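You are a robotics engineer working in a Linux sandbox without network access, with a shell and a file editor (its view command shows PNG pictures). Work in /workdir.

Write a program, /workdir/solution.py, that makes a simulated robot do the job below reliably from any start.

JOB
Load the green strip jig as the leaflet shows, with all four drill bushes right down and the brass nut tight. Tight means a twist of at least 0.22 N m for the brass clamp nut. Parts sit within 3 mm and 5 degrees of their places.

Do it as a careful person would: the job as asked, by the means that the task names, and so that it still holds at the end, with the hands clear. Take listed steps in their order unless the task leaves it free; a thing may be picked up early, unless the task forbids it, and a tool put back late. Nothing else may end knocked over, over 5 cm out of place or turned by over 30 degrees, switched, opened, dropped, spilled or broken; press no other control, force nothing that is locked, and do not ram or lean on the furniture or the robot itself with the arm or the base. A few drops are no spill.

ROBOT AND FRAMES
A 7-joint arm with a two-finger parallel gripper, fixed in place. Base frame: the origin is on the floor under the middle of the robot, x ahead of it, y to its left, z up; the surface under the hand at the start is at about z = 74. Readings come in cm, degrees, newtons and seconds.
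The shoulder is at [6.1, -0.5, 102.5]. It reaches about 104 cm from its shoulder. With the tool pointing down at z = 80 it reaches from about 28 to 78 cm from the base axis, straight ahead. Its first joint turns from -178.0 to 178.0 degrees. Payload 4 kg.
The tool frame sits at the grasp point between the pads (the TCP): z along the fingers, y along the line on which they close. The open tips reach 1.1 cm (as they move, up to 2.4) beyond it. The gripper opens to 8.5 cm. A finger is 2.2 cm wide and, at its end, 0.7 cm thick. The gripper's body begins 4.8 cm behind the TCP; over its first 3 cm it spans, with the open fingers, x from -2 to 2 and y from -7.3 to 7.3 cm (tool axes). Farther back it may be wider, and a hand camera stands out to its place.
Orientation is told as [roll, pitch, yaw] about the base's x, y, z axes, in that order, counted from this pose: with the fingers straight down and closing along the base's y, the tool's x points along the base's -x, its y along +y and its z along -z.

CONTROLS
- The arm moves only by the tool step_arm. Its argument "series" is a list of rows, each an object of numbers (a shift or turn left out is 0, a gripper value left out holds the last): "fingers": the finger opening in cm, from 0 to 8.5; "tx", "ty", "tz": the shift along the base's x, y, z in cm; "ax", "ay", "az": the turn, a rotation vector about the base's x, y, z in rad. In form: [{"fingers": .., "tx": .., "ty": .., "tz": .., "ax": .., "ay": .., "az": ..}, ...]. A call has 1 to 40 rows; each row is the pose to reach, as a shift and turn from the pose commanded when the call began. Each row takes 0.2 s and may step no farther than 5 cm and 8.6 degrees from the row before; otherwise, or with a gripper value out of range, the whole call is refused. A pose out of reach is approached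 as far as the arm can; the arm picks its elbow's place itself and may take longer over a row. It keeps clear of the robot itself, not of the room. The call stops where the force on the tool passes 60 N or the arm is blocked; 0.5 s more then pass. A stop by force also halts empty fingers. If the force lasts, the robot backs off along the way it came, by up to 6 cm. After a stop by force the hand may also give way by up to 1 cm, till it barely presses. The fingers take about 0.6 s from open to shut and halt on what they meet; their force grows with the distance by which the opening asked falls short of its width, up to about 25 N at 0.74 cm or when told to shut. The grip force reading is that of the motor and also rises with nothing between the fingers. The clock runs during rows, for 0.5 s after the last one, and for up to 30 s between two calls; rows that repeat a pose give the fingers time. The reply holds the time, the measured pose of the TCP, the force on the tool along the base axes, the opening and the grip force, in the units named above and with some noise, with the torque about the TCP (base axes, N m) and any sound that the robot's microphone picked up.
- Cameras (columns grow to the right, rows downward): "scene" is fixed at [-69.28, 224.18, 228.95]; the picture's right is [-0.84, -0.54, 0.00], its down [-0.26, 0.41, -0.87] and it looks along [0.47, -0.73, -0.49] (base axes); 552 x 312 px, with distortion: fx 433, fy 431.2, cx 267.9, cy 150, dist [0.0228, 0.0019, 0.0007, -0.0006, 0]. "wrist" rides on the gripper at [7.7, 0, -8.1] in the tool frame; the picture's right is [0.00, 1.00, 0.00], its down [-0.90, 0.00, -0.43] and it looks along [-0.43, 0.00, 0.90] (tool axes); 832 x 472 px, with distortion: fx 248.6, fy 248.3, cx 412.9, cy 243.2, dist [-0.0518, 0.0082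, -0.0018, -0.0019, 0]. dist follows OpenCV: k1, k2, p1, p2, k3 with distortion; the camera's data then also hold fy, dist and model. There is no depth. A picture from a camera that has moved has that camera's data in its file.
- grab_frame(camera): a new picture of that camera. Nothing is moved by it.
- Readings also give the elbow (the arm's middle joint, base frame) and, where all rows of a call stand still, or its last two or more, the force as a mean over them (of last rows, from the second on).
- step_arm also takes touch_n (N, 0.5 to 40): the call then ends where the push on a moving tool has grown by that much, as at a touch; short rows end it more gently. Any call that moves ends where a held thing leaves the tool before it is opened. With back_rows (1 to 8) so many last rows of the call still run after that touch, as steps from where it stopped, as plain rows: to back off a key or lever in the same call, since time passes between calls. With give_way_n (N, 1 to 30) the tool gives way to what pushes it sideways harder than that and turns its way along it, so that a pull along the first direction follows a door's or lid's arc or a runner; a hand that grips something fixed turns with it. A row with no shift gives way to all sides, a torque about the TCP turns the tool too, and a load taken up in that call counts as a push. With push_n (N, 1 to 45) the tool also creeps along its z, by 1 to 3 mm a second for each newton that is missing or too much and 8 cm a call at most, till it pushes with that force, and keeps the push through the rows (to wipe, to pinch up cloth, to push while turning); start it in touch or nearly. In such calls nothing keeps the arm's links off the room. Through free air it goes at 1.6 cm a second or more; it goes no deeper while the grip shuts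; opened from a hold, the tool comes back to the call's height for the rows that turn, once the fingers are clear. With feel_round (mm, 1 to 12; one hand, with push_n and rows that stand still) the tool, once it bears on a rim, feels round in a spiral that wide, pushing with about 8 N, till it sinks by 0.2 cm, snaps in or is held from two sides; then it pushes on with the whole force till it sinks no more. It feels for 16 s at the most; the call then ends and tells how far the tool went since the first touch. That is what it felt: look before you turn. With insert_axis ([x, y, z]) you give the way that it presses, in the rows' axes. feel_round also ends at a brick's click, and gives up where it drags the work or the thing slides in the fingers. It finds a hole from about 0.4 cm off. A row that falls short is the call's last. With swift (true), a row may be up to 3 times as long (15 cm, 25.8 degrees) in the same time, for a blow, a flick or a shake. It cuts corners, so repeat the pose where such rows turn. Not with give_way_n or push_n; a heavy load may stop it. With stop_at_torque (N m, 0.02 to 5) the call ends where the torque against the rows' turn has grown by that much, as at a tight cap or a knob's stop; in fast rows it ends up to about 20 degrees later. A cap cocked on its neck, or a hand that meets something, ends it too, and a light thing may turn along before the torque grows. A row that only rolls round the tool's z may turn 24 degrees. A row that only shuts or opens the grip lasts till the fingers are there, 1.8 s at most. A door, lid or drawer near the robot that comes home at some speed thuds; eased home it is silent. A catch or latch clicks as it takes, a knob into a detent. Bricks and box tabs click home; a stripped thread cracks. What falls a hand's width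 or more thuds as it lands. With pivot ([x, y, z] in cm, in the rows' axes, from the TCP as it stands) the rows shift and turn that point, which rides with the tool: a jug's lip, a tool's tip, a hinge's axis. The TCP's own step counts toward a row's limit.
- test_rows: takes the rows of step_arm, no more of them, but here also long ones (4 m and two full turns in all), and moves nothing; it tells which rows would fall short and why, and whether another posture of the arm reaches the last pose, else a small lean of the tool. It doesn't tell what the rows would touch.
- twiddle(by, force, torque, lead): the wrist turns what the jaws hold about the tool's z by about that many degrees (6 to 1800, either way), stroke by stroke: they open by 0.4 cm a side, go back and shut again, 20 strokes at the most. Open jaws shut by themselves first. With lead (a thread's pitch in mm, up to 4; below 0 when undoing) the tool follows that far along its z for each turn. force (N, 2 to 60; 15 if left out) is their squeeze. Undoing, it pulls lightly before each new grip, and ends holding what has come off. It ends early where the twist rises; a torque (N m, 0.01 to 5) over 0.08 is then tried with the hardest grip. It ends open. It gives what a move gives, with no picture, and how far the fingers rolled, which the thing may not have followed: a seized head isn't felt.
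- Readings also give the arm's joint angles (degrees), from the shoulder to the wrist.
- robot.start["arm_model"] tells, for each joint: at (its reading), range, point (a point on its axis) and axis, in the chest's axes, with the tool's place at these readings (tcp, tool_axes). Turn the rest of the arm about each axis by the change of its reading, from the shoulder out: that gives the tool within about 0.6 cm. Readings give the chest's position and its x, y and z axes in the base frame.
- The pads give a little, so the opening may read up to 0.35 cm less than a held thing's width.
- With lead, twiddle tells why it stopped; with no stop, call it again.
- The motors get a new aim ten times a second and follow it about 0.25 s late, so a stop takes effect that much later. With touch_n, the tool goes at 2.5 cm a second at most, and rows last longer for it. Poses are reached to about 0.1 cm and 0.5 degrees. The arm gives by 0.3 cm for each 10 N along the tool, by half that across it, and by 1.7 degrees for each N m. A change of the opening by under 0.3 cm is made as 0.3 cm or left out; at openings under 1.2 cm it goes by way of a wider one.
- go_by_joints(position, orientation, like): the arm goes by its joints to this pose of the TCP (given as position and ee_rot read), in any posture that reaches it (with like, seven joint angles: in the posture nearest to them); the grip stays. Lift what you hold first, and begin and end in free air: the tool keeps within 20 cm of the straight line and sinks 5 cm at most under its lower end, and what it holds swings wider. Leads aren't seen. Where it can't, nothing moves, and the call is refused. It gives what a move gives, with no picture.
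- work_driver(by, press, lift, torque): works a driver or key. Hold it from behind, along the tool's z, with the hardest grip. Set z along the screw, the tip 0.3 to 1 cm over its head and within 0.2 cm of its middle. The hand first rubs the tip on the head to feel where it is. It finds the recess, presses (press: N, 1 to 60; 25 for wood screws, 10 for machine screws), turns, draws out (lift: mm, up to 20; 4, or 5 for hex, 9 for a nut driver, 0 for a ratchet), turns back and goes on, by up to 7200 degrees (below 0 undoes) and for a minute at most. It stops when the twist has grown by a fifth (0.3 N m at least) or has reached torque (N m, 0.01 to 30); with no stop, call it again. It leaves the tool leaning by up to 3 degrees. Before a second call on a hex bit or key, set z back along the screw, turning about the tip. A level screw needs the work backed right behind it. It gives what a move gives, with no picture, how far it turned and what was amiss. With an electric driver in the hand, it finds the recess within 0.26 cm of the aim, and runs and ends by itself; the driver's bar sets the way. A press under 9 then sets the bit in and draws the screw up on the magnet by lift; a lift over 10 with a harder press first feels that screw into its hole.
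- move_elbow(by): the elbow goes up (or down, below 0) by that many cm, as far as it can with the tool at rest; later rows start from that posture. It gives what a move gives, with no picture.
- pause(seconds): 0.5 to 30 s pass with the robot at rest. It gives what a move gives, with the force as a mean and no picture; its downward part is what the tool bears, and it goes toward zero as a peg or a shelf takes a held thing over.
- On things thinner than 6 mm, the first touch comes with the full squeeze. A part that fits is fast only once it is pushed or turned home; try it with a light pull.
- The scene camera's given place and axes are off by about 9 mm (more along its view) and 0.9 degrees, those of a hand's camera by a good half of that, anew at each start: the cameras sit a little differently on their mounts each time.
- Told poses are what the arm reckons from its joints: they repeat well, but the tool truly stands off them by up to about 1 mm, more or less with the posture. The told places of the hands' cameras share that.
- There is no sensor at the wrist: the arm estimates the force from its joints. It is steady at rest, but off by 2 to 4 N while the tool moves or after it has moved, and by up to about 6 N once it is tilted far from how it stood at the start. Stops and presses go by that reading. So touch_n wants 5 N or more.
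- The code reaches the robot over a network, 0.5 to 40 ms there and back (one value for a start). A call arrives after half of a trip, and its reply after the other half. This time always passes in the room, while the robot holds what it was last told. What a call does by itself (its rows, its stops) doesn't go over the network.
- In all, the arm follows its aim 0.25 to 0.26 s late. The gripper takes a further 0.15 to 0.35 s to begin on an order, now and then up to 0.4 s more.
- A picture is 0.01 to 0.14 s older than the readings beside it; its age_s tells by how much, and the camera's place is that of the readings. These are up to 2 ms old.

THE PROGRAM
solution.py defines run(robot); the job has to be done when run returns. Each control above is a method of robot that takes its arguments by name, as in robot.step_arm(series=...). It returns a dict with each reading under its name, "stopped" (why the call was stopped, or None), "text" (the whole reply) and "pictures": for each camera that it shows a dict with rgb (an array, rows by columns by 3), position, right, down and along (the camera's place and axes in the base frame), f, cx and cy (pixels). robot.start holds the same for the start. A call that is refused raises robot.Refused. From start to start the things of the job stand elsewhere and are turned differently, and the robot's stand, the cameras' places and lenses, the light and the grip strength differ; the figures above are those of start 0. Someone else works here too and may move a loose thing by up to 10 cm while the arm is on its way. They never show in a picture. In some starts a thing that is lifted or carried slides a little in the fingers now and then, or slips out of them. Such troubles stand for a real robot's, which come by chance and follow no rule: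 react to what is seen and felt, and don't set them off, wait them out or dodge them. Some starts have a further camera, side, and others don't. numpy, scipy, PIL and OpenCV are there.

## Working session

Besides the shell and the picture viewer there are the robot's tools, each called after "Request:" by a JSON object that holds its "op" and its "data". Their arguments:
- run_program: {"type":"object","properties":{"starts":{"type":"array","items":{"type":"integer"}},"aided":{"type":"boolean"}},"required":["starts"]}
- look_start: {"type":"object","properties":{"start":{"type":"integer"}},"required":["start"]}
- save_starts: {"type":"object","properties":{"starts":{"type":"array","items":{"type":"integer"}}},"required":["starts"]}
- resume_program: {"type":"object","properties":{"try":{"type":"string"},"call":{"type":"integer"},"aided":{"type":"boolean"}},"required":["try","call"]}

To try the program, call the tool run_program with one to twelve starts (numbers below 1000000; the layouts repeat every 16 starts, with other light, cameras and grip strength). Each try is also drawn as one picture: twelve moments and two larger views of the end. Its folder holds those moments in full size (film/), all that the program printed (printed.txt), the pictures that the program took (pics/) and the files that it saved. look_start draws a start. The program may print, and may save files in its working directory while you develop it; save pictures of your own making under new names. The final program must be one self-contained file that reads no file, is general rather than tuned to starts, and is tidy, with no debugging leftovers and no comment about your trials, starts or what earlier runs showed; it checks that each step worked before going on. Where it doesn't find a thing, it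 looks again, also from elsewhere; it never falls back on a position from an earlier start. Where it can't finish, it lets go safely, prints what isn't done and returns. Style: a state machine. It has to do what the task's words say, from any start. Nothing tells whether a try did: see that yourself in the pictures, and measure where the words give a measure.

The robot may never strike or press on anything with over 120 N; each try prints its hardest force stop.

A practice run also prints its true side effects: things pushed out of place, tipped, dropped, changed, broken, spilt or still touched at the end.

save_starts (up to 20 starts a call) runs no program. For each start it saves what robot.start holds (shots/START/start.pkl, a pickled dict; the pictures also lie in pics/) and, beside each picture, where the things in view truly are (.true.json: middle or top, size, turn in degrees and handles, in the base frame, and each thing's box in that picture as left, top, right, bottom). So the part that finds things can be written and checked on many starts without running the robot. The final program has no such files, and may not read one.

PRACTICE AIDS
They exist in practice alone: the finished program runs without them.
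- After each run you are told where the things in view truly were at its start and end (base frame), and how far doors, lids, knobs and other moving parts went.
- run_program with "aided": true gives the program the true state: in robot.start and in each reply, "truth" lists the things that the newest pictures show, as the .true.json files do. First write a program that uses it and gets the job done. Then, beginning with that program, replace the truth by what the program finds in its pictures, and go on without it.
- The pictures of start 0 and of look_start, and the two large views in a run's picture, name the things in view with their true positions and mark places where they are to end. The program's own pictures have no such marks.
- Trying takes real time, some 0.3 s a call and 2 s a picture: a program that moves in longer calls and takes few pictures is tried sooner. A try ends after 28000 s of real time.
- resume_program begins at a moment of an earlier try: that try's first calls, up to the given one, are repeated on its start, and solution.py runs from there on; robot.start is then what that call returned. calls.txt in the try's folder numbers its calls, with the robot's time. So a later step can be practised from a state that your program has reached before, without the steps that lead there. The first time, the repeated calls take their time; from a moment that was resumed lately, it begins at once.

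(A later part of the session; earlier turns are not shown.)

```bash
cat /tmp/bash_jobs.1000/bfbe19f67582/stdout | tail -40; cat /tmp/bash_jobs.1000/bfbe19f67582/rc; ps aux | grep python | head; cd /workdir; ls; ls dev dev/src; wc -l dev/src/*
```

```text
010_start16 9s 9 [];010_start17 9s 9 [];010_start18 9s 9 [];010_start19 8s 9 [];009_start4 8s 9 [];009_start5 9s 9 [];010_start22 9s 9 [];009_start7 8s 9 [];009_start8 10s 9 [];010_start25 9s 9 [];010_start26 9s 9 [];009_start11 10s 9 [];010_start28 10s 9 [];009_start13 10s 9 [];010_start30 9s 9 [];010_start31 10s 9 [];
agent     2598  0.0  0.0   7696  3236 ?        S    05:56   0:00 timeout 500 python3 t10.py
agent     2725  0.0  0.0   4320  2656 ?        S    06:04   0:00 grep python
dev
pics
runs
shots
solution.py
start0
dev:
R.pkl
base.py
build.sh
cal.pkl
cal1.py
cal2.py
cam.py
data.py
jigs.pkl
leaf.pkl
m0.png
m004.npy
m1.png
m2.png
m3.png
meas.py
mont.py
obs004.pkl
scenes.pkl
sheet.py
sol.py
src
survey_script.py
t1.py
t10.py
t2.log
t2.py
t3.py
t4.py
t5.py
t6.py
t7.py
t8.py
t9.py
t_cal.py
v.png
v2.png

dev/src:
00_head.py
10_geometry.py
20_things.py
30_pictures.py
40_finding.py
50_scene.py
60_arm.py
70_planning.py
   18 dev/src/00_head.py
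  218 dev/src/10_geometry.py
   68 dev/src/20_things.py
  169 dev/src/30_pictures.py
  214 dev/src/40_finding.py
  103 dev/src/50_scene.py
  130 dev/src/60_arm.py
  173 dev/src/70_planning.py
 1093 totalcat: /tmp/bash_jobs.1000/bfbe19f67582/rc: No such file or directory
```

```bash
cd /workdir/dev; cat build.sh; cat src/00_head.py src/10_geometry.py src/20_things.py
```

```text
#!/bin/bash
# build.sh [extra files...]  -> solution.py ; always dev/sol.py without extras
cd /workdir/dev; cat src/*.py > sol.py; cat src/*.py "$@" > ../solution.py
"""Load the green strip jig as its leaflet shows and tighten the brass nut.

Lengths are in cm, angles in degrees, forces in N and twists in N m.  A pose is
a 4 x 4 matrix.  The frame of a thing has its origin in the middle of its foot,
x along its length and z up, as the thing sits in the loaded jig.
"""

import functools
import itertools
from dataclasses import dataclass
from enum import Enum, auto

import cv2
import numpy as np
from scipy import fft, ndimage
from scipy.optimize import least_squares
from scipy.spatial.transform import Rotation


# ---------------------------------------------------------------- geometry

UP = np.array([0.0, 0.0, 1.0])
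BEVEL = 0.035    # how far inside a sharp rim the edge of a chamfered one is seen


def shift(x=0.0, y=0.0, z=0.0):
    pose = np.eye(4)
    pose[:3, 3] = x, y, z
    return pose


def turn(axis, degrees):
    pose = np.eye(4)
    pose[:3, :3] = Rotation.from_euler(axis, degrees, degrees=True).as_matrix()
    return pose


def nudge(step):
    """The pose made of a shift and a rotation vector (rad)."""
    pose = shift(*step[:3])
    pose[:3, :3] = Rotation.from_rotvec(step[3:6]).as_matrix()
    return pose


def inverse(pose):
    return np.linalg.inv(pose)


def carry(pose, points):
    return np.asarray(points, float) @ pose[:3, :3].T + pose[:3, 3]


def origin(pose):
    return pose[:3, 3].copy()


def bearing(vector):
    return float(np.degrees(np.arctan2(vector[1], vector[0])))


def toward(degrees):
    return np.array([np.cos(np.radians(degrees)), np.sin(np.radians(degrees)), 0.0])


def wrap(degrees, period=360.0):
    return (degrees + period / 2) % period - period / 2


def angle_between(a, b):
    return float(np.degrees(np.arctan2(np.linalg.norm(np.cross(a, b)), np.dot(a, b))))


def spread(low, high, spacing, least=2):
    """The middles of equal pieces, about `spacing` long, of an interval."""
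    count = max(least, int(round((high - low) / spacing)))
    return low + (np.arange(count) + 0.5) * (high - low) / count


def ring(x, y, radius, z, spacing):
    """Points on a level circle, each followed by its tangent."""
    a = spread(0, 2 * np.pi, spacing / radius, 12)
    cos, sin = np.cos(a), np.sin(a)
    return np.column_stack([x + radius * cos, y + radius * sin, z + 0 * a, -sin, cos, 0 * a])


@dataclass(frozen=True)
class Box:
    low: tuple
    high: tuple

    def edges(self, eye, spacing):
        """Points on the edges, each followed by its tangent."""
        rows = []
        for along in range(3):
            first, second = (along + 1) % 3, (along + 2) % 3
            run = spread(self.low[along], self.high[along], spacing)
            for a, b in itertools.product((self.low, self.high), repeat=2):
                edge = np.zeros((len(run), 6))
                edge[:, along], edge[:, first], edge[:, second] = run, a[first], b[second]
                edge[:, 3 + along] = 1
                rows.append(edge)
        return np.vstack(rows)

    def crossing(self, points, rays, skin):
        """Where lines `points + t * rays` enter and leave, as values of t."""
        a = (np.add(self.low, skin) - points) / rays
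        b = (np.subtract(self.high, skin) - points) / rays
        return np.minimum(a, b).max(1), np.maximum(a, b).min(1)

    def distance(self, points):
        over = np.maximum(np.subtract(self.low, points), np.subtract(points, self.high))
        return np.linalg.norm(np.maximum(over, 0), axis=-1) + np.minimum(over.max(-1), 0)

    def surface(self, spacing):
        runs = [np.linspace(a, b, int(np.ceil((b - a) / spacing)) + 1) for a, b in zip(self.low, self.high)]
        points = np.stack(np.meshgrid(*runs), -1).reshape(-1, 3)
        return points[self.distance(points) > -1e-6]


@dataclass(frozen=True)
class Rod:
    x: float
    y: float
    radius: float
    bottom: float
    top: float

    def edges(self, eye, spacing):
        """Points on both rims and on the outline as seen from `eye`, with tangents."""
        rows = [ring(self.x, self.y, self.radius - BEVEL, z, spacing) for z in (self.bottom + BEVEL, self.top - BEVEL)]
        offset = eye[:2] - (self.x, self.y)
        if np.hypot(*offset) > 3 * self.radius:
            half = np.degrees(np.arccos(self.radius / np.hypot(*offset)))
            run = spread(self.bottom, self.top, spacing)
            for side in (-half, half):
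                edge = np.zeros((len(run), 6))
                edge[:, :3] = (self.x, self.y, 0) + self.radius * toward(bearing(offset) + side)
                edge[:, 2], edge[:, 5] = run, 1
                rows.append(edge)
        return np.vstack(rows)

    def crossing(self, points, rays, skin):
        """Where lines `points + t * rays` enter and leave, as values of t."""
        offset, run = points[:, :2] - (self.x, self.y), rays[:, :2]
        square = (run * run).sum(1)
        middle = -(offset * run).sum(1) / square
        spare = middle ** 2 - ((offset * offset).sum(1) - (self.radius - skin) ** 2) / square
        half = np.sign(spare) * np.sqrt(np.abs(spare))
        a, b = (self.bottom + skin - points[:, 2]) / rays[:, 2], (self.top - skin - points[:, 2]) / rays[:, 2]
        return np.maximum(middle - half, np.minimum(a, b)), np.minimum(middle + half, np.maximum(a, b))

    def distance(self, points):
        out = np.hypot(points[..., 0] - self.x, points[..., 1] - self.y) - self.radius
        over = np.maximum(self.bottom - points[..., 2], points[..., 2] - self.top)
        return np.hypot(np.maximum(out, 0), np.maximum(over, 0)) + np.minimum(np.maximum(out, over), 0)

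    def surface(self, spacing):
        levels = np.linspace(self.bottom, self.top, int(np.ceil((self.top - self.bottom) / spacing)) + 1)
        rims = [ring(self.x, self.y, self.radius, z, spacing)[:, :3] for z in levels]
        return np.vstack(rims + [[self.x, self.y, self.bottom], [self.x, self.y, self.top]])


def slab(length, width, bottom, top):
    return Box((-length / 2, -width / 2, bottom), (length / 2, width / 2, top))


class Shape:
    """Boxes and rods, with through holes given as (x, diameter)."""

    def __init__(self, name, solids, holes=(), spacing=0.25):
        self.name, self.solids, self.holes, self.spacing = name, solids, holes, spacing
        self.surface = np.vstack([solid.surface(max(spacing, 0.4)) for solid in solids])
        self.length, self.width, self.height = np.ptp(self.surface, axis=0)
        self.middle = (self.surface.min(0) + self.surface.max(0)) / 2
        self.radius = np.linalg.norm(self.surface - self.middle, axis=1).max()
        self.round = all(isinstance(solid, Rod) for solid in solids)
        self.rims = [ring(x, 0, diameter / 2, z, min(spacing, 0.25)) for x, diameter in holes for z in (0, self.height)]

    def hides(self, points, eye, skin=BEVEL + 0.01):
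        """Which points lie behind the shape as seen from `eye` (all in its own frame)."""
        rays = eye - points
        rays[np.abs(rays) < 1e-9] = 1e-9
        hidden = np.zeros(len(points), bool)
        for solid in self.solids:
            enter, leave = solid.crossing(points, rays, skin)
            hidden |= (enter < leave) & (leave > 0) & (enter < 1)
        return hidden

    def outline(self, eye):
        """The edge points that can be seen from `eye`, and their tangents."""
        edges = np.vstack([solid.edges(eye, self.spacing) for solid in self.solids] + self.rims)
        edges = edges[~self.hides(edges[:, :3], eye)]
        return edges[:, :3], edges[:, 3:]

    def distance(self, points):
        return np.min([solid.distance(points) for solid in self.solids], axis=0)


@dataclass(eq=False)
class Thing:
    """A shape at a pose; the score (0 to 1) tells how well pictures bore that out."""

    shape: Shape
    pose: np.ndarray
    score: float = 0.0

    @property
    def middle(self):
        return carry(self.pose, self.shape.middle)

    @property
    def axis(self):
        return self.pose[:3, 2]

    @property
    def tilt(self):
        return angle_between(self.axis, UP)

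    @property
    def surface(self):
        return carry(self.pose, self.shape.surface)

    def distance(self, points):
        return self.shape.distance(carry(inverse(self.pose), points))

    def gap_to(self, other):
        return min(self.distance(other.surface).min(), other.distance(self.surface).min())

    def overlaps(self, other):
        apart = np.linalg.norm(self.middle - other.middle)
        return apart < 0.6 or (apart < self.shape.radius + other.shape.radius and self.gap_to(other) < -0.25)

    def hides(self, points, eye):
        back = inverse(self.pose)
        return self.shape.hides(carry(back, points), carry(back, eye))


# ---------------------------------------------------------------- the things of the job, and the hand

BOTH = (-1, 1)
STRIP = Shape("steel strip", [slab(15, 4, 0, 1.2)], [(0, 1.85)], 0.4)
PLATE = Shape("blue plate", [slab(21.2, 4, 0, 1.4)],
              [(0, 1.15)] + [(s * x, d) for s in BOTH for x, d in ((3.3, 1.25), (6.2, 1.65), (9.2, 1.3))], 0.4)
LARGE = Shape("large bush", [Rod(0, 0, 1.2, 1.4, 2.6), Rod(0, 0, 0.8, 0, 1.4)], [(0, 1.0)], 0.2)
SMALL = Shape("small bush", [Rod(0, 0, 1.0, 1.4, 2.6), Rod(0, 0, 0.6, 0, 1.4)], [(0, 0.5)], 0.2)
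COLLAR = Shape("collar", [Rod(0, 0, 1.4, 0, 1.4)], [(0, 1.12)], 0.2)
NUT = Shape("brass nut", [Rod(0, 0, 1.7, 0.6, 1.8), Rod(0, 0, 1.1, 0, 0.6)], [(0, 1.0)], 0.2)
BLOCK = Shape("bush block", [slab(15, 4.4, 0, 1.9)], [(-5.4, 1.7), (-1.8, 1.7), (1.8, 1.3), (5.4, 1.3)], 0.4)
JIG = Shape("jig", [slab(24.5, 8.7, 0, 2.0), Rod(0, 0, 0.5, 2.0, 7.6)]
            + [Rod(s * 9.2, 0, 0.6, 2.0, 5.8) for s in BOTH]
            + [Rod(s * 5.5, t * 2.45, 0.4, 2.0, 2.7) for s in BOTH for t in BOTH]
            + [Rod(s * 11.6, t * 3.63, 0.5, 2.0, 2.4) for s in BOTH for t in BOTH], spacing=0.4)
LEAFLET = Shape("leaflet", [slab(0.2, 42, 0, 29.7)], spacing=1.0)
LEAFLET_STAND = shift(z=0.3) @ turn("y", 29)
BLOCK_FLOOR = 0.6    # height of the bottom of the block's holes

# The tilts at which each part can come to rest.
RESTS = {STRIP: (0,), PLATE: (0,), LARGE: (0, 180, 90, 73), SMALL: (0, 180, 90, 73), COLLAR: (0, 90), NUT: (0, 180, 90)}


@dataclass(frozen=True, eq=False)
class Seat:
    """A part's place along the jig, and the heights of its foot there and where it starts to go in."""

    shape: Shape
    along: float
    foot: float
    entry: float


# In the leaflet's order.  The nut drops over the stud's plain end to where the thread takes it.
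SEATS = (Seat(STRIP, 0, 2.0, 7.6), Seat(PLATE, 0, 3.2, 7.6),
         Seat(LARGE, -6.2, 3.2, 4.6), Seat(LARGE, 6.2, 3.2, 4.6),
         Seat(SMALL, -3.3, 3.2, 4.6), Seat(SMALL, 3.3, 3.2, 4.6),
         Seat(COLLAR, 0, 4.6, 7.6), Seat(NUT, 0, 6.85, 7.6))
NUT_DOWN = 6.0       # height of the nut's foot when it bears on the collar
THREAD_LEAD = 0.15

FULL_OPENING = 8.5
PAD = 1.1            # half the width of a finger


def finger_tip(opening):
    """How far the finger tips reach beyond the TCP."""
    return np.sqrt(5.7 ** 2 - (opening / 2 - 0.5) ** 2) - 3.2


def finger_boxes(opening):
    """Pad, back, root, links and palm on both sides of the gripper, in the tool's frame."""
    tip, half = finger_tip(opening), opening / 2
    one = [(PAD, half, half + 0.75, tip - 3.75, tip),
           (0.8, half, half + 1.45, tip - 3.75, tip - 1.5),
           (1.35, half - 0.1, half + 2.0, tip - 5.2, tip - 3.75),
           (2.0, half - 0.3, half + 3.05, -7.8, tip - 5.2),
           (2.0, 0.0, half + 3.05, -7.8, -4.8)]
    return [Box((-x, min(s * a, s * b), z0), (x, max(s * a, s * b), z1)) for x, a, b, z0, z1 in one for s in BOTH]


@functools.cache
def hand_shape(opening):
    """The fingers, the camera and the wrist, the last two drawn a little too large."""
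    rest = [Box((3.0, -5.0, -12.0), (10.5, 5.0, -6.5)), Rod(0, 0, 4.8, -20.0, -7.8), Rod(0, 0, 6.0, -37.0, -20.0)]
    return Shape("hand", finger_boxes(opening) + rest, spacing=3.0)
```

```bash
cd /workdir/dev; kill 2599; cat src/30_pictures.py src/40_finding.py
```

```text
# ---------------------------------------------------------------- pictures

EDGE_CONTRAST = 0.035    # slope of the log colour, per pixel, that counts as half an edge


def edge_tensor(tones):
    """The sums over the colours of gx * gx, gx * gy and gy * gy."""
    gx = cv2.Scharr(tones, cv2.CV_32F, 1, 0, scale=1 / 32)
    gy = cv2.Scharr(tones, cv2.CV_32F, 0, 1, scale=1 / 32)
    total = np.ones((1, 3), np.float32)
    return [cv2.transform(product, total) for product in (gx * gx, gx * gy, gy * gy)]


def sample(image, pixels):
    pixels = np.asarray(pixels, np.float32)
    return cv2.remap(image, pixels[..., 0], pixels[..., 1], cv2.INTER_LINEAR, borderMode=cv2.BORDER_REPLICATE)


class Shot:
    """A picture of the hand's camera, freed of distortion, with the tool's pose."""

    def __init__(self, picture, tool, opening, mount=None):
        self.tool, self.opening = tool, opening
        self.lens = np.array([[picture["f"], 0, picture["cx"]],
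                              [0, picture.get("fy", picture["f"]), picture["cy"]], [0, 0, 1.0]])
        rgb = np.ascontiguousarray(picture["rgb"], np.uint8)
        self.size = rgb.shape[1::-1]
        maps = cv2.initUndistortRectifyMap(self.lens, np.array(picture.get("dist", [0.0] * 5), float),
                                           None, self.lens, self.size, cv2.CV_32FC1)
        self.rgb = cv2.remap(rgb, *maps, cv2.INTER_CUBIC, borderMode=cv2.BORDER_REPLICATE)
        logs = np.log(cv2.GaussianBlur(self.rgb.astype(np.float32), (0, 0), 0.6) + 20)
        # Tones: brightness, redness (red against blue) and greenness.
        self.tones = cv2.transform(logs, np.float32([[0.3, 0.5, 0.2], [1, 0, -1], [-0.5, 1, -0.5]]))
        self.tensor = cv2.merge(edge_tensor(self.tones))
        # The told axes of the camera, set at the TCP; the mount leads from there to the camera.
        self.stem = shift(*origin(tool))
        self.stem[:3, :3] = Rotation.from_matrix(
            np.column_stack([picture["right"], picture["down"], picture["along"]])).as_matrix()
        self.mount_at(shift(*carry(inverse(self.stem), picture["position"])) if mount is None else mount)

    def mount_at(self, mount):
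        self.mount = mount
        self.camera = self.stem @ mount
        self.eye = origin(self.camera)
        self.matrix = self.lens @ inverse(self.camera)[:3]
        self.clear = self._clear_of_fingers()

    def _clear_of_fingers(self):
        mask = np.zeros(self.size[::-1], np.uint8)
        mask[3:-3, 3:-3] = 1
        for box in finger_boxes(self.opening):
            self._blank(mask, carry(self.tool, box.surface(5)))
        return cv2.erode(mask, np.ones((5, 5), np.uint8))

    def _blank(self, mask, points):
        points = points[(points - self.eye) @ self.camera[:3, 2] > 0.5]
        if len(points):
            cv2.fillConvexPoly(mask, cv2.convexHull(self.pixels(points).round().astype(np.int32)), 0)

    def clear_of(self, things):
        """The pixels that show neither the fingers nor any of these things."""
        mask = self.clear.copy()
        for thing in things:
            for solid in thing.shape.solids:
                self._blank(mask, carry(thing.pose, solid.surface(3)))
        return cv2.erode(mask, np.ones((5, 5), np.uint8))

    def pixels(self, points):
        rays = points @ self.matrix[:, :3].T + self.matrix[:, 3]
        return rays[..., :2] / np.maximum(rays[..., 2:], 1e-3)

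    def shows(self, points):
        column, row = np.clip(self.pixels(points), 0, np.subtract(self.size, 1)).round().astype(int).T
        return (self.clear[row, column] > 0) & ((points - self.eye) @ self.camera[:3, 2] > 1)

    def flatten(self, image, grid, z, without=()):
        """The image as it falls on the level plane at height z, and where that is valid."""
        warp = self.matrix @ np.array([[grid.step, 0, grid.low[0]], [0, grid.step, grid.low[1]], [0, 0, z], [0, 0, 1]])
        flat = cv2.warpPerspective(image, warp, grid.size, flags=cv2.INTER_LINEAR | cv2.WARP_INVERSE_MAP,
                                   borderMode=cv2.BORDER_REPLICATE)
        valid = cv2.warpPerspective(self.clear_of(without), warp, grid.size,
                                    flags=cv2.INTER_NEAREST | cv2.WARP_INVERSE_MAP)
        return flat, (valid > 0) & (warp[2, 0] * grid.columns + warp[2, 1] * grid.rows + warp[2, 2] > 1)


class Grid:
    """A map of the bench as seen from above: columns run along x, rows along y."""

    def __init__(self, low, high, step):
        self.low, self.step = np.array(low[:2], float), step
        self.size = tuple(int(n) for n in np.ceil((np.array(high[:2]) - self.low) / step))
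        self.columns = np.arange(self.size[0], dtype=np.float32)[None]
        self.rows = np.arange(self.size[1], dtype=np.float32)[:, None]

    def points(self, cells, z):
        cells = np.asarray(cells, float)
        return np.concatenate([self.low + self.step * cells, np.full(cells.shape[:-1] + (1,), z)], -1)

    def cells(self, points):
        return (np.asarray(points)[..., :2] - self.low) / self.step

    def holds(self, point):
        return bool(np.all((self.cells(point) > 0) & (self.cells(point) < self.size)))

    def away_from(self, point):
        column, row = self.cells(point).astype(np.float32)
        return np.hypot(self.columns - column, self.rows - row) * np.float32(self.step)


def match_grain(shots, bench, coarse):
    """Patches of the bench top that two shots share: both shots' indices and camera rays."""
    eyes = np.array([shot.eye for shot in shots])
    grid = Grid(eyes.min(0) - 30, eyes.max(0) + 30, 0.11)
    maps = []
    for shot in shots:
        flat, valid = shot.flatten(np.ascontiguousarray(shot.tones[..., 0]), grid, bench)
        grain = cv2.GaussianBlur(flat, (0, 0), 0.8) - cv2.GaussianBlur(flat, (0, 0), 6)
        valid &= grid.away_from(shot.eye) < 1.2 * (shot.eye[2] - bench)
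        maps.append((np.clip(grain * 600 + 128, 0, 255).astype(np.uint8),
                     cv2.erode(valid.astype(np.uint8), np.ones((35, 35), np.uint8), borderValue=0)))
    pairs, cells = [], []
    for i, j in itertools.combinations(range(len(shots)), 2):
        left, top, width, height = cv2.boundingRect(maps[i][1] & maps[j][1])
        if min(width, height) < 60:
            continue
        window = np.s_[top - 17:top + height + 17, left - 17:left + width + 17]
        first, second = maps[i][0][window].copy(), maps[j][0][window].copy()
        here = cv2.goodFeaturesToTrack(first, 60, 0.005, 20, mask=maps[i][1][window] & maps[j][1][window], blockSize=13)
        if here is None:
            continue
        there, tracked, _ = cv2.calcOpticalFlowPyrLK(first, second, here, None, winSize=(25, 25), maxLevel=2 * coarse)
        for a, b in zip(here[tracked > 0], there[tracked > 0]):
            if np.abs(a - b).max() < (30 if coarse else 3):
                patches = (cv2.getRectSubPix(first, (25, 25), a.tolist()),
                           cv2.getRectSubPix(second, (25, 25), np.clip(b, 0, (width + 33, height + 33)).tolist()))
                if cv2.matchTemplate(*patches, cv2.TM_CCOEFF_NORMED)[0, 0] > 0.8:
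                    pairs.append((i, j))
                    cells.append(np.array([a, b]) + (left - 17, top - 17))
    pairs = np.array(pairs, int).reshape(-1, 2)
    points = grid.points(np.reshape(cells, (-1, 2, 2)), bench)
    axes = np.array([shot.camera[:3, :3] for shot in shots])
    return pairs, np.einsum("npij,npi->npj", axes[pairs], points - eyes[pairs])


def calibrate(shots, bench):
    """Find the camera's true mount and the bench's height from the grain of the wood.

    The shots are given the new mount.  Returns the height, or None if too little matched.
    """
    told, stems = shots[0].mount, np.array([shot.stem for shot in shots])
    guess = np.zeros(7)
    for coarse in (True, True, False):
        pairs, rays = match_grain(shots, bench + guess[6], coarse)
        if len(pairs) < 80:
            return None

        def gaps(values):
            cameras = (stems @ told @ nudge(values))[pairs]
            world, eyes = np.einsum("npij,npj->npi", cameras[..., :3, :3], rays), cameras[..., :3, 3]
            hits = eyes + world * (bench + values[6] - eyes[..., 2:]) / world[..., 2:]
            return (hits[:, 0, :2] - hits[:, 1, :2]).ravel()

        for scale in (0.15, 0.03):
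            guess = least_squares(gaps, guess, loss="cauchy", f_scale=scale).x
        for shot in shots:
            shot.mount_at(told @ nudge(guess))
    return bench + guess[6] if np.median(np.abs(gaps(guess))) < 0.1 else None


# ---------------------------------------------------------------- finding things by their edges

LEVEL = np.eye(6)[[0, 1, 5]]    # the freedoms of a thing on a level surface: x, y and yaw
FOUND = 0.34                    # the score from which a thing counts as seen; bare wood gives 0.15
STILL_THERE = 0.28              # the same for a thing that is expected
BARE = 0.09                     # the most relief that bare wood shows


def visible_edges(thing, shot, others=()):
    """A thing's edge points in view: places, pixels and their normals in the picture."""
    points, tangents = thing.shape.outline(carry(inverse(thing.pose), shot.eye))
    points, tangents = carry(thing.pose, points), tangents @ thing.pose[:3, :3].T
    keep = shot.shows(points)
    sight = (thing.middle - shot.eye) / np.linalg.norm(thing.middle - shot.eye)
    for other in others:
        aside = np.linalg.norm(np.cross(other.middle - shot.eye, sight))
        if keep.any() and aside < other.shape.radius + thing.shape.radius:
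            keep &= ~other.hides(points, shot.eye)
    points, tangents = points[keep], tangents[keep]
    pixels = shot.pixels(points)
    run = shot.pixels(points + 0.01 * tangents) - pixels
    return points, pixels, run[:, ::-1] * (1, -1) / (np.linalg.norm(run, axis=1, keepdims=True) + 1e-9)


def nearest_edges(shot, pixels, normals, width):
    """For each point, the gap in pixels to the best edge of the picture nearby, and its merit (0 to 1)."""
    offsets = 0.5 * np.arange(-round(5 * width) - 1, round(5 * width) + 2)
    xx, xy, yy = np.moveaxis(sample(shot.tensor, pixels[:, None] + offsets[:, None] * normals[:, None]), -1, 0)
    nx, ny = normals[:, :1], normals[:, 1:]
    across = np.maximum(xx * nx * nx + 2 * xy * nx * ny + yy * ny * ny, 0)
    match = np.maximum(2 * across - xx - yy, 0) / (xx + yy + EDGE_CONTRAST ** 2)
    left, middle, right = np.sqrt(across[:, :-2]), np.sqrt(across[:, 1:-1]), np.sqrt(across[:, 2:])
    merit = ((middle > left) & (middle >= right)) * (match * np.exp(-0.5 * (offsets / width) ** 2))[:, 1:-1]
    best = np.arange(len(pixels)), merit.argmax(1)
    bend = np.minimum(left[best] - 2 * middle[best] + right[best], -1e-9)
    return offsets[best[1] + 1] + 0.25 * np.clip((left[best] - right[best]) / bend, -1, 1), merit[best]


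def edge_score(thing, shots, others=()):
    """The mean merit of a thing's edges; near shots count for more."""
    total = count = 0.0
    for shot in shots:
        _, pixels, normals = visible_edges(thing, shot, others)
        if len(pixels):
            weight = (25 / max(np.linalg.norm(thing.middle - shot.eye), 15)) ** 2
            total += weight * nearest_edges(shot, pixels, normals, 0.8)[1].sum()
            count += weight * len(pixels)
    return total / (count + 12)


def fit(thing, shots, others=(), freedoms=LEVEL, slack=(3, 2, 1.5, 1, 1)):
    """Move a thing until its edges lie on those in the shots; `slack` is the search width in pixels.

    Each freedom is a shift and a rotation vector about the thing's middle.
    """
    thing = Thing(thing.shape, thing.pose)
    shots = [shot for shot in shots if shot.shows(thing.surface).any()]
    for width in slack:
        centre, found = thing.middle, []
        for shot in shots:
            points, pixels, normals = visible_edges(thing, shot, others)
            if len(points):
                pull = np.stack([((shot.pixels(points + 0.01 * axis) - pixels) * normals).sum(1) * 100
                                 for axis in np.eye(3)], 1)
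                slopes = np.hstack([pull, np.cross(points - centre, pull)]) @ freedoms.T
                found.append((slopes, *nearest_edges(shot, pixels, normals, width)))
        if not found:
            break
        slopes, gaps, merits = map(np.concatenate, zip(*found))
        step = np.zeros(len(freedoms))
        for _ in range(4):
            weighted = slopes.T * merits / (1 + ((gaps - slopes @ step) / (0.6 * width)) ** 2)
            step = np.linalg.solve(weighted @ slopes + 20 * np.eye(len(step)), weighted @ gaps)
        thing.pose = shift(*centre) @ nudge(step @ freedoms) @ shift(*-centre) @ thing.pose
    thing.score = edge_score(thing, shots, others)
    return thing


def scan(shape, poses, axes, reach, shots, without=(), count=4):
    """Try each pose at all shifts up to `reach` along two axes, and return the likeliest things."""
    steps = spread(-reach, reach, 0.15)
    shifts = np.stack(np.meshgrid(steps, steps), -1).reshape(-1, 2) @ np.asarray(axes, float)
    totals, counts = np.zeros((len(poses), len(shifts))), np.full((len(poses), 1), 12.0)
    for shot in shots:
        xx, xy, yy = cv2.split(shot.tensor)
        directions = cv2.merge([part * shot.clear_of(without) / (xx + yy + EDGE_CONTRAST ** 2) for part in (xx - yy, 2 * xy)])
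        for i, pose in enumerate(poses):
            points, _, normals = visible_edges(Thing(shape, pose), shot)
            points, normals = points[::1 + len(points) // 100], normals[::1 + len(points) // 100]
            if len(points):
                doubled = np.column_stack([normals[:, 0] ** 2 - normals[:, 1] ** 2, 2 * normals.prod(1)])
                seen = sample(directions, shot.pixels(points + shifts[:, None]))
                totals[i] += seen.reshape(len(shifts), -1) @ doubled.ravel()
                counts[i] += len(points)
    scores = totals / counts
    return [Thing(shape, shift(*shifts[scores[i].argmax()]) @ poses[i], scores[i].max())
            for i in np.argsort(-scores.max(1))[:count]]


def direction_map(shots, grid, z):
    """The edges on the level plane at height z, agreed between the shots, as exp(2i * angle)."""
    total = np.zeros(grid.size[::-1], np.complex64)
    weights = np.zeros(grid.size[::-1], np.float32)
    for shot in shots:
        flat, valid = shot.flatten(shot.tones, grid, z)
        height = np.float32(shot.eye[2] - z)
        squared = grid.away_from(shot.eye) ** 2 + height ** 2
        weight = valid * (height / squared) ** 2
        xx, xy, yy = edge_tensor(flat)
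        faint = np.float32(EDGE_CONTRAST * grid.step * shot.lens[0, 0]) ** 2 / squared
        total += (xx - yy + np.complex64(2j) * xy) * (weight / (xx + yy + faint))
        weights += weight
    return total / (weights + np.float32(2e-4))


def relief_map(shots, grid, z, without):
    """How much the shots disagree about the plane at height z; NaN where fewer than two show it."""
    sums, squares = np.zeros((2, *grid.size[::-1], 3), np.float32)
    weights, squared_weights = np.zeros((2, *grid.size[::-1], 1), np.float32)
    wide = (int(6 / grid.step),) * 2
    for shot in shots:
        flat, valid = shot.flatten(shot.tones, grid, z, without)
        height, away = np.float32(shot.eye[2] - z), grid.away_from(shot.eye)
        mask = (valid & (away < 1.6 * height)).astype(np.float32)[..., None]
        detail = (cv2.GaussianBlur(flat, (0, 0), 0.15 / grid.step)
                  - cv2.blur(flat * mask, wide) / (cv2.blur(mask, wide)[..., None] + np.float32(1e-6)))
        weight = mask * (height / (away ** 2 + height ** 2))[..., None]
        sums += weight * detail
        squares += weight * detail ** 2
        weights += weight
        squared_weights += weight ** 2
    spare = weights ** 2 - squared_weights
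    relief = np.sqrt(np.maximum((squares * weights - sums ** 2) / (spare + 1e-12), 0).sum(-1))
    return np.where(spare[..., 0] > 0.1 * weights[..., 0] ** 2, relief, np.nan)


def peaks(image, grid, apart):
    """The cells (column, row) that are the highest within `apart`, highest first."""
    rows, columns = np.nonzero(image == ndimage.maximum_filter(image, int(2 * apart / grid.step) | 1))
    order = np.argsort(-image[rows, columns])
    return np.column_stack([columns[order], rows[order]])


def sweep(image, grid, places, stamp, yaws, count):
    """Slide and turn a stamp over a map.  Returns the best (score, pose), best first.

    The stamp's values stand at `places` (x + iy); complex values are directions and turn with it.
    """
    places = places / grid.step
    size = [fft.next_fast_len(n + int(np.abs(places).max()) + 2) for n in image.shape]
    spectrum = fft.fft2(image, size)
    best, best_yaw = np.full(image.shape, -1, np.float32), np.zeros(image.shape, np.float32)
    for yaw in yaws:
        spin = np.exp(1j * np.radians(yaw))
        kernel, cells = np.zeros(size, np.complex64), (places * spin).round()
        np.add.at(kernel, (cells.imag.astype(int), cells.real.astype(int)),
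                  stamp * spin ** 2 if np.iscomplexobj(stamp) else stamp)
        score = fft.ifft2(spectrum * fft.fft2(kernel).conj()).real[:grid.size[1], :grid.size[0]]
        best_yaw[score > best] = yaw
        np.maximum(best, score, out=best)
    return [(float(best[row, column]), shift(*grid.points((column, row), 0)) @ turn("z", best_yaw[row, column]))
            for column, row in peaks(best, grid, 0.8)[:count]]


def upright_guesses(shape, shots, grid, floor, count):
    """Where the top edges in the shots suggest a shape that stands upright on the level `floor`."""
    top = shape.solids[0].surface(5)[:, 2].max()
    points, tangents = shape.outline(np.array([0.0, 0.0, 1000.0]))
    keep = (np.abs(points[:, 2] - top) < 0.75) & (np.abs(tangents[:, 2]) < 0.5)
    stamp = -(tangents[keep] @ (1, 1j, 0)) ** 2 / keep.sum()
    yaws = [0] if shape.round else np.arange(0, 360 if shape is BLOCK else 180, 45 / shape.length)
    found = sweep(direction_map(shots, grid, floor + top), grid, points[keep] @ (1, 1j, 0), stamp, yaws, count)
    return [Thing(shape, shift(z=floor) @ pose, score) for score, pose in found if score > 0.3]


def resting(shape, tilt):
    """The pose of a shape that rests on z = 0, its middle over the origin and its top tilted toward x."""
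    pose = turn("y", tilt) @ shift(*-shape.middle)
    return shift(z=-carry(pose, shape.surface)[:, 2].min()) @ pose


def best_of(things):
    """The thing with the highest score, or None if none counts as seen."""
    return max((thing for thing in things if thing.score > FOUND), key=lambda thing: thing.score, default=None)


def area_under(shots, margin, step):
    eyes = np.array([shot.eye for shot in shots])
    return Grid(eyes.min(0) - margin, eyes.max(0) + margin, step)


def find_jig(shots, bench):
    guesses = upright_guesses(JIG, shots, area_under(shots, 30, 0.17), bench, 4)
    return best_of(fit(guess, shots, slack=(4, 3, 2, 1.5, 1)) for guess in guesses)


def find_leaflet(shots, bench, facing):
    """The leaflet, by the step from wood to paper along its lower edge; it stands toward `facing`."""
    grid = area_under(shots, 55, 0.5)
    maps = [shot.flatten(cv2.blur(shot.tones[..., 0] - 2 * shot.tones[..., 1], (3, 3)), grid, bench) for shot in shots]
    seen = sum(valid.astype(np.float32) for _, valid in maps)
    paleness = sum(flat * valid for flat, valid in maps) / np.maximum(seen, 1)
    wood = np.median(paleness[(seen > 0) & (grid.away_from(np.mean([shot.eye for shot in shots], 0)) < 20)])
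    paleness = np.clip(paleness - wood, -0.3, 0.7) * (seen > 0)
    half = LEAFLET.width / 2
    paper = (spread(0, 3, 0.5)[:, None] + 1j * spread(-half, half, 0.5)).ravel()
    around = (spread(-3, 3, 0.5)[:, None] + 1j * spread(-half - 4, half + 4, 0.5)).ravel()
    around = around[(around.real < 0) | (np.abs(around.imag) > half + 1)]
    stamp = np.concatenate([np.full(len(paper), 1 / len(paper)), np.full(len(around), -1 / len(around))])
    guesses = sweep(paleness, grid, np.concatenate([paper, around]), stamp, facing + np.arange(-80, 81, 2), 4)
    return best_of(fit(Thing(LEAFLET, shift(z=bench) @ pose @ shift(y=aside) @ LEAFLET_STAND), shots, slack=(9, 6, 4, 3, 2, 1.5))
                   for _, pose in guesses for aside in (-2, 0, 2))
```

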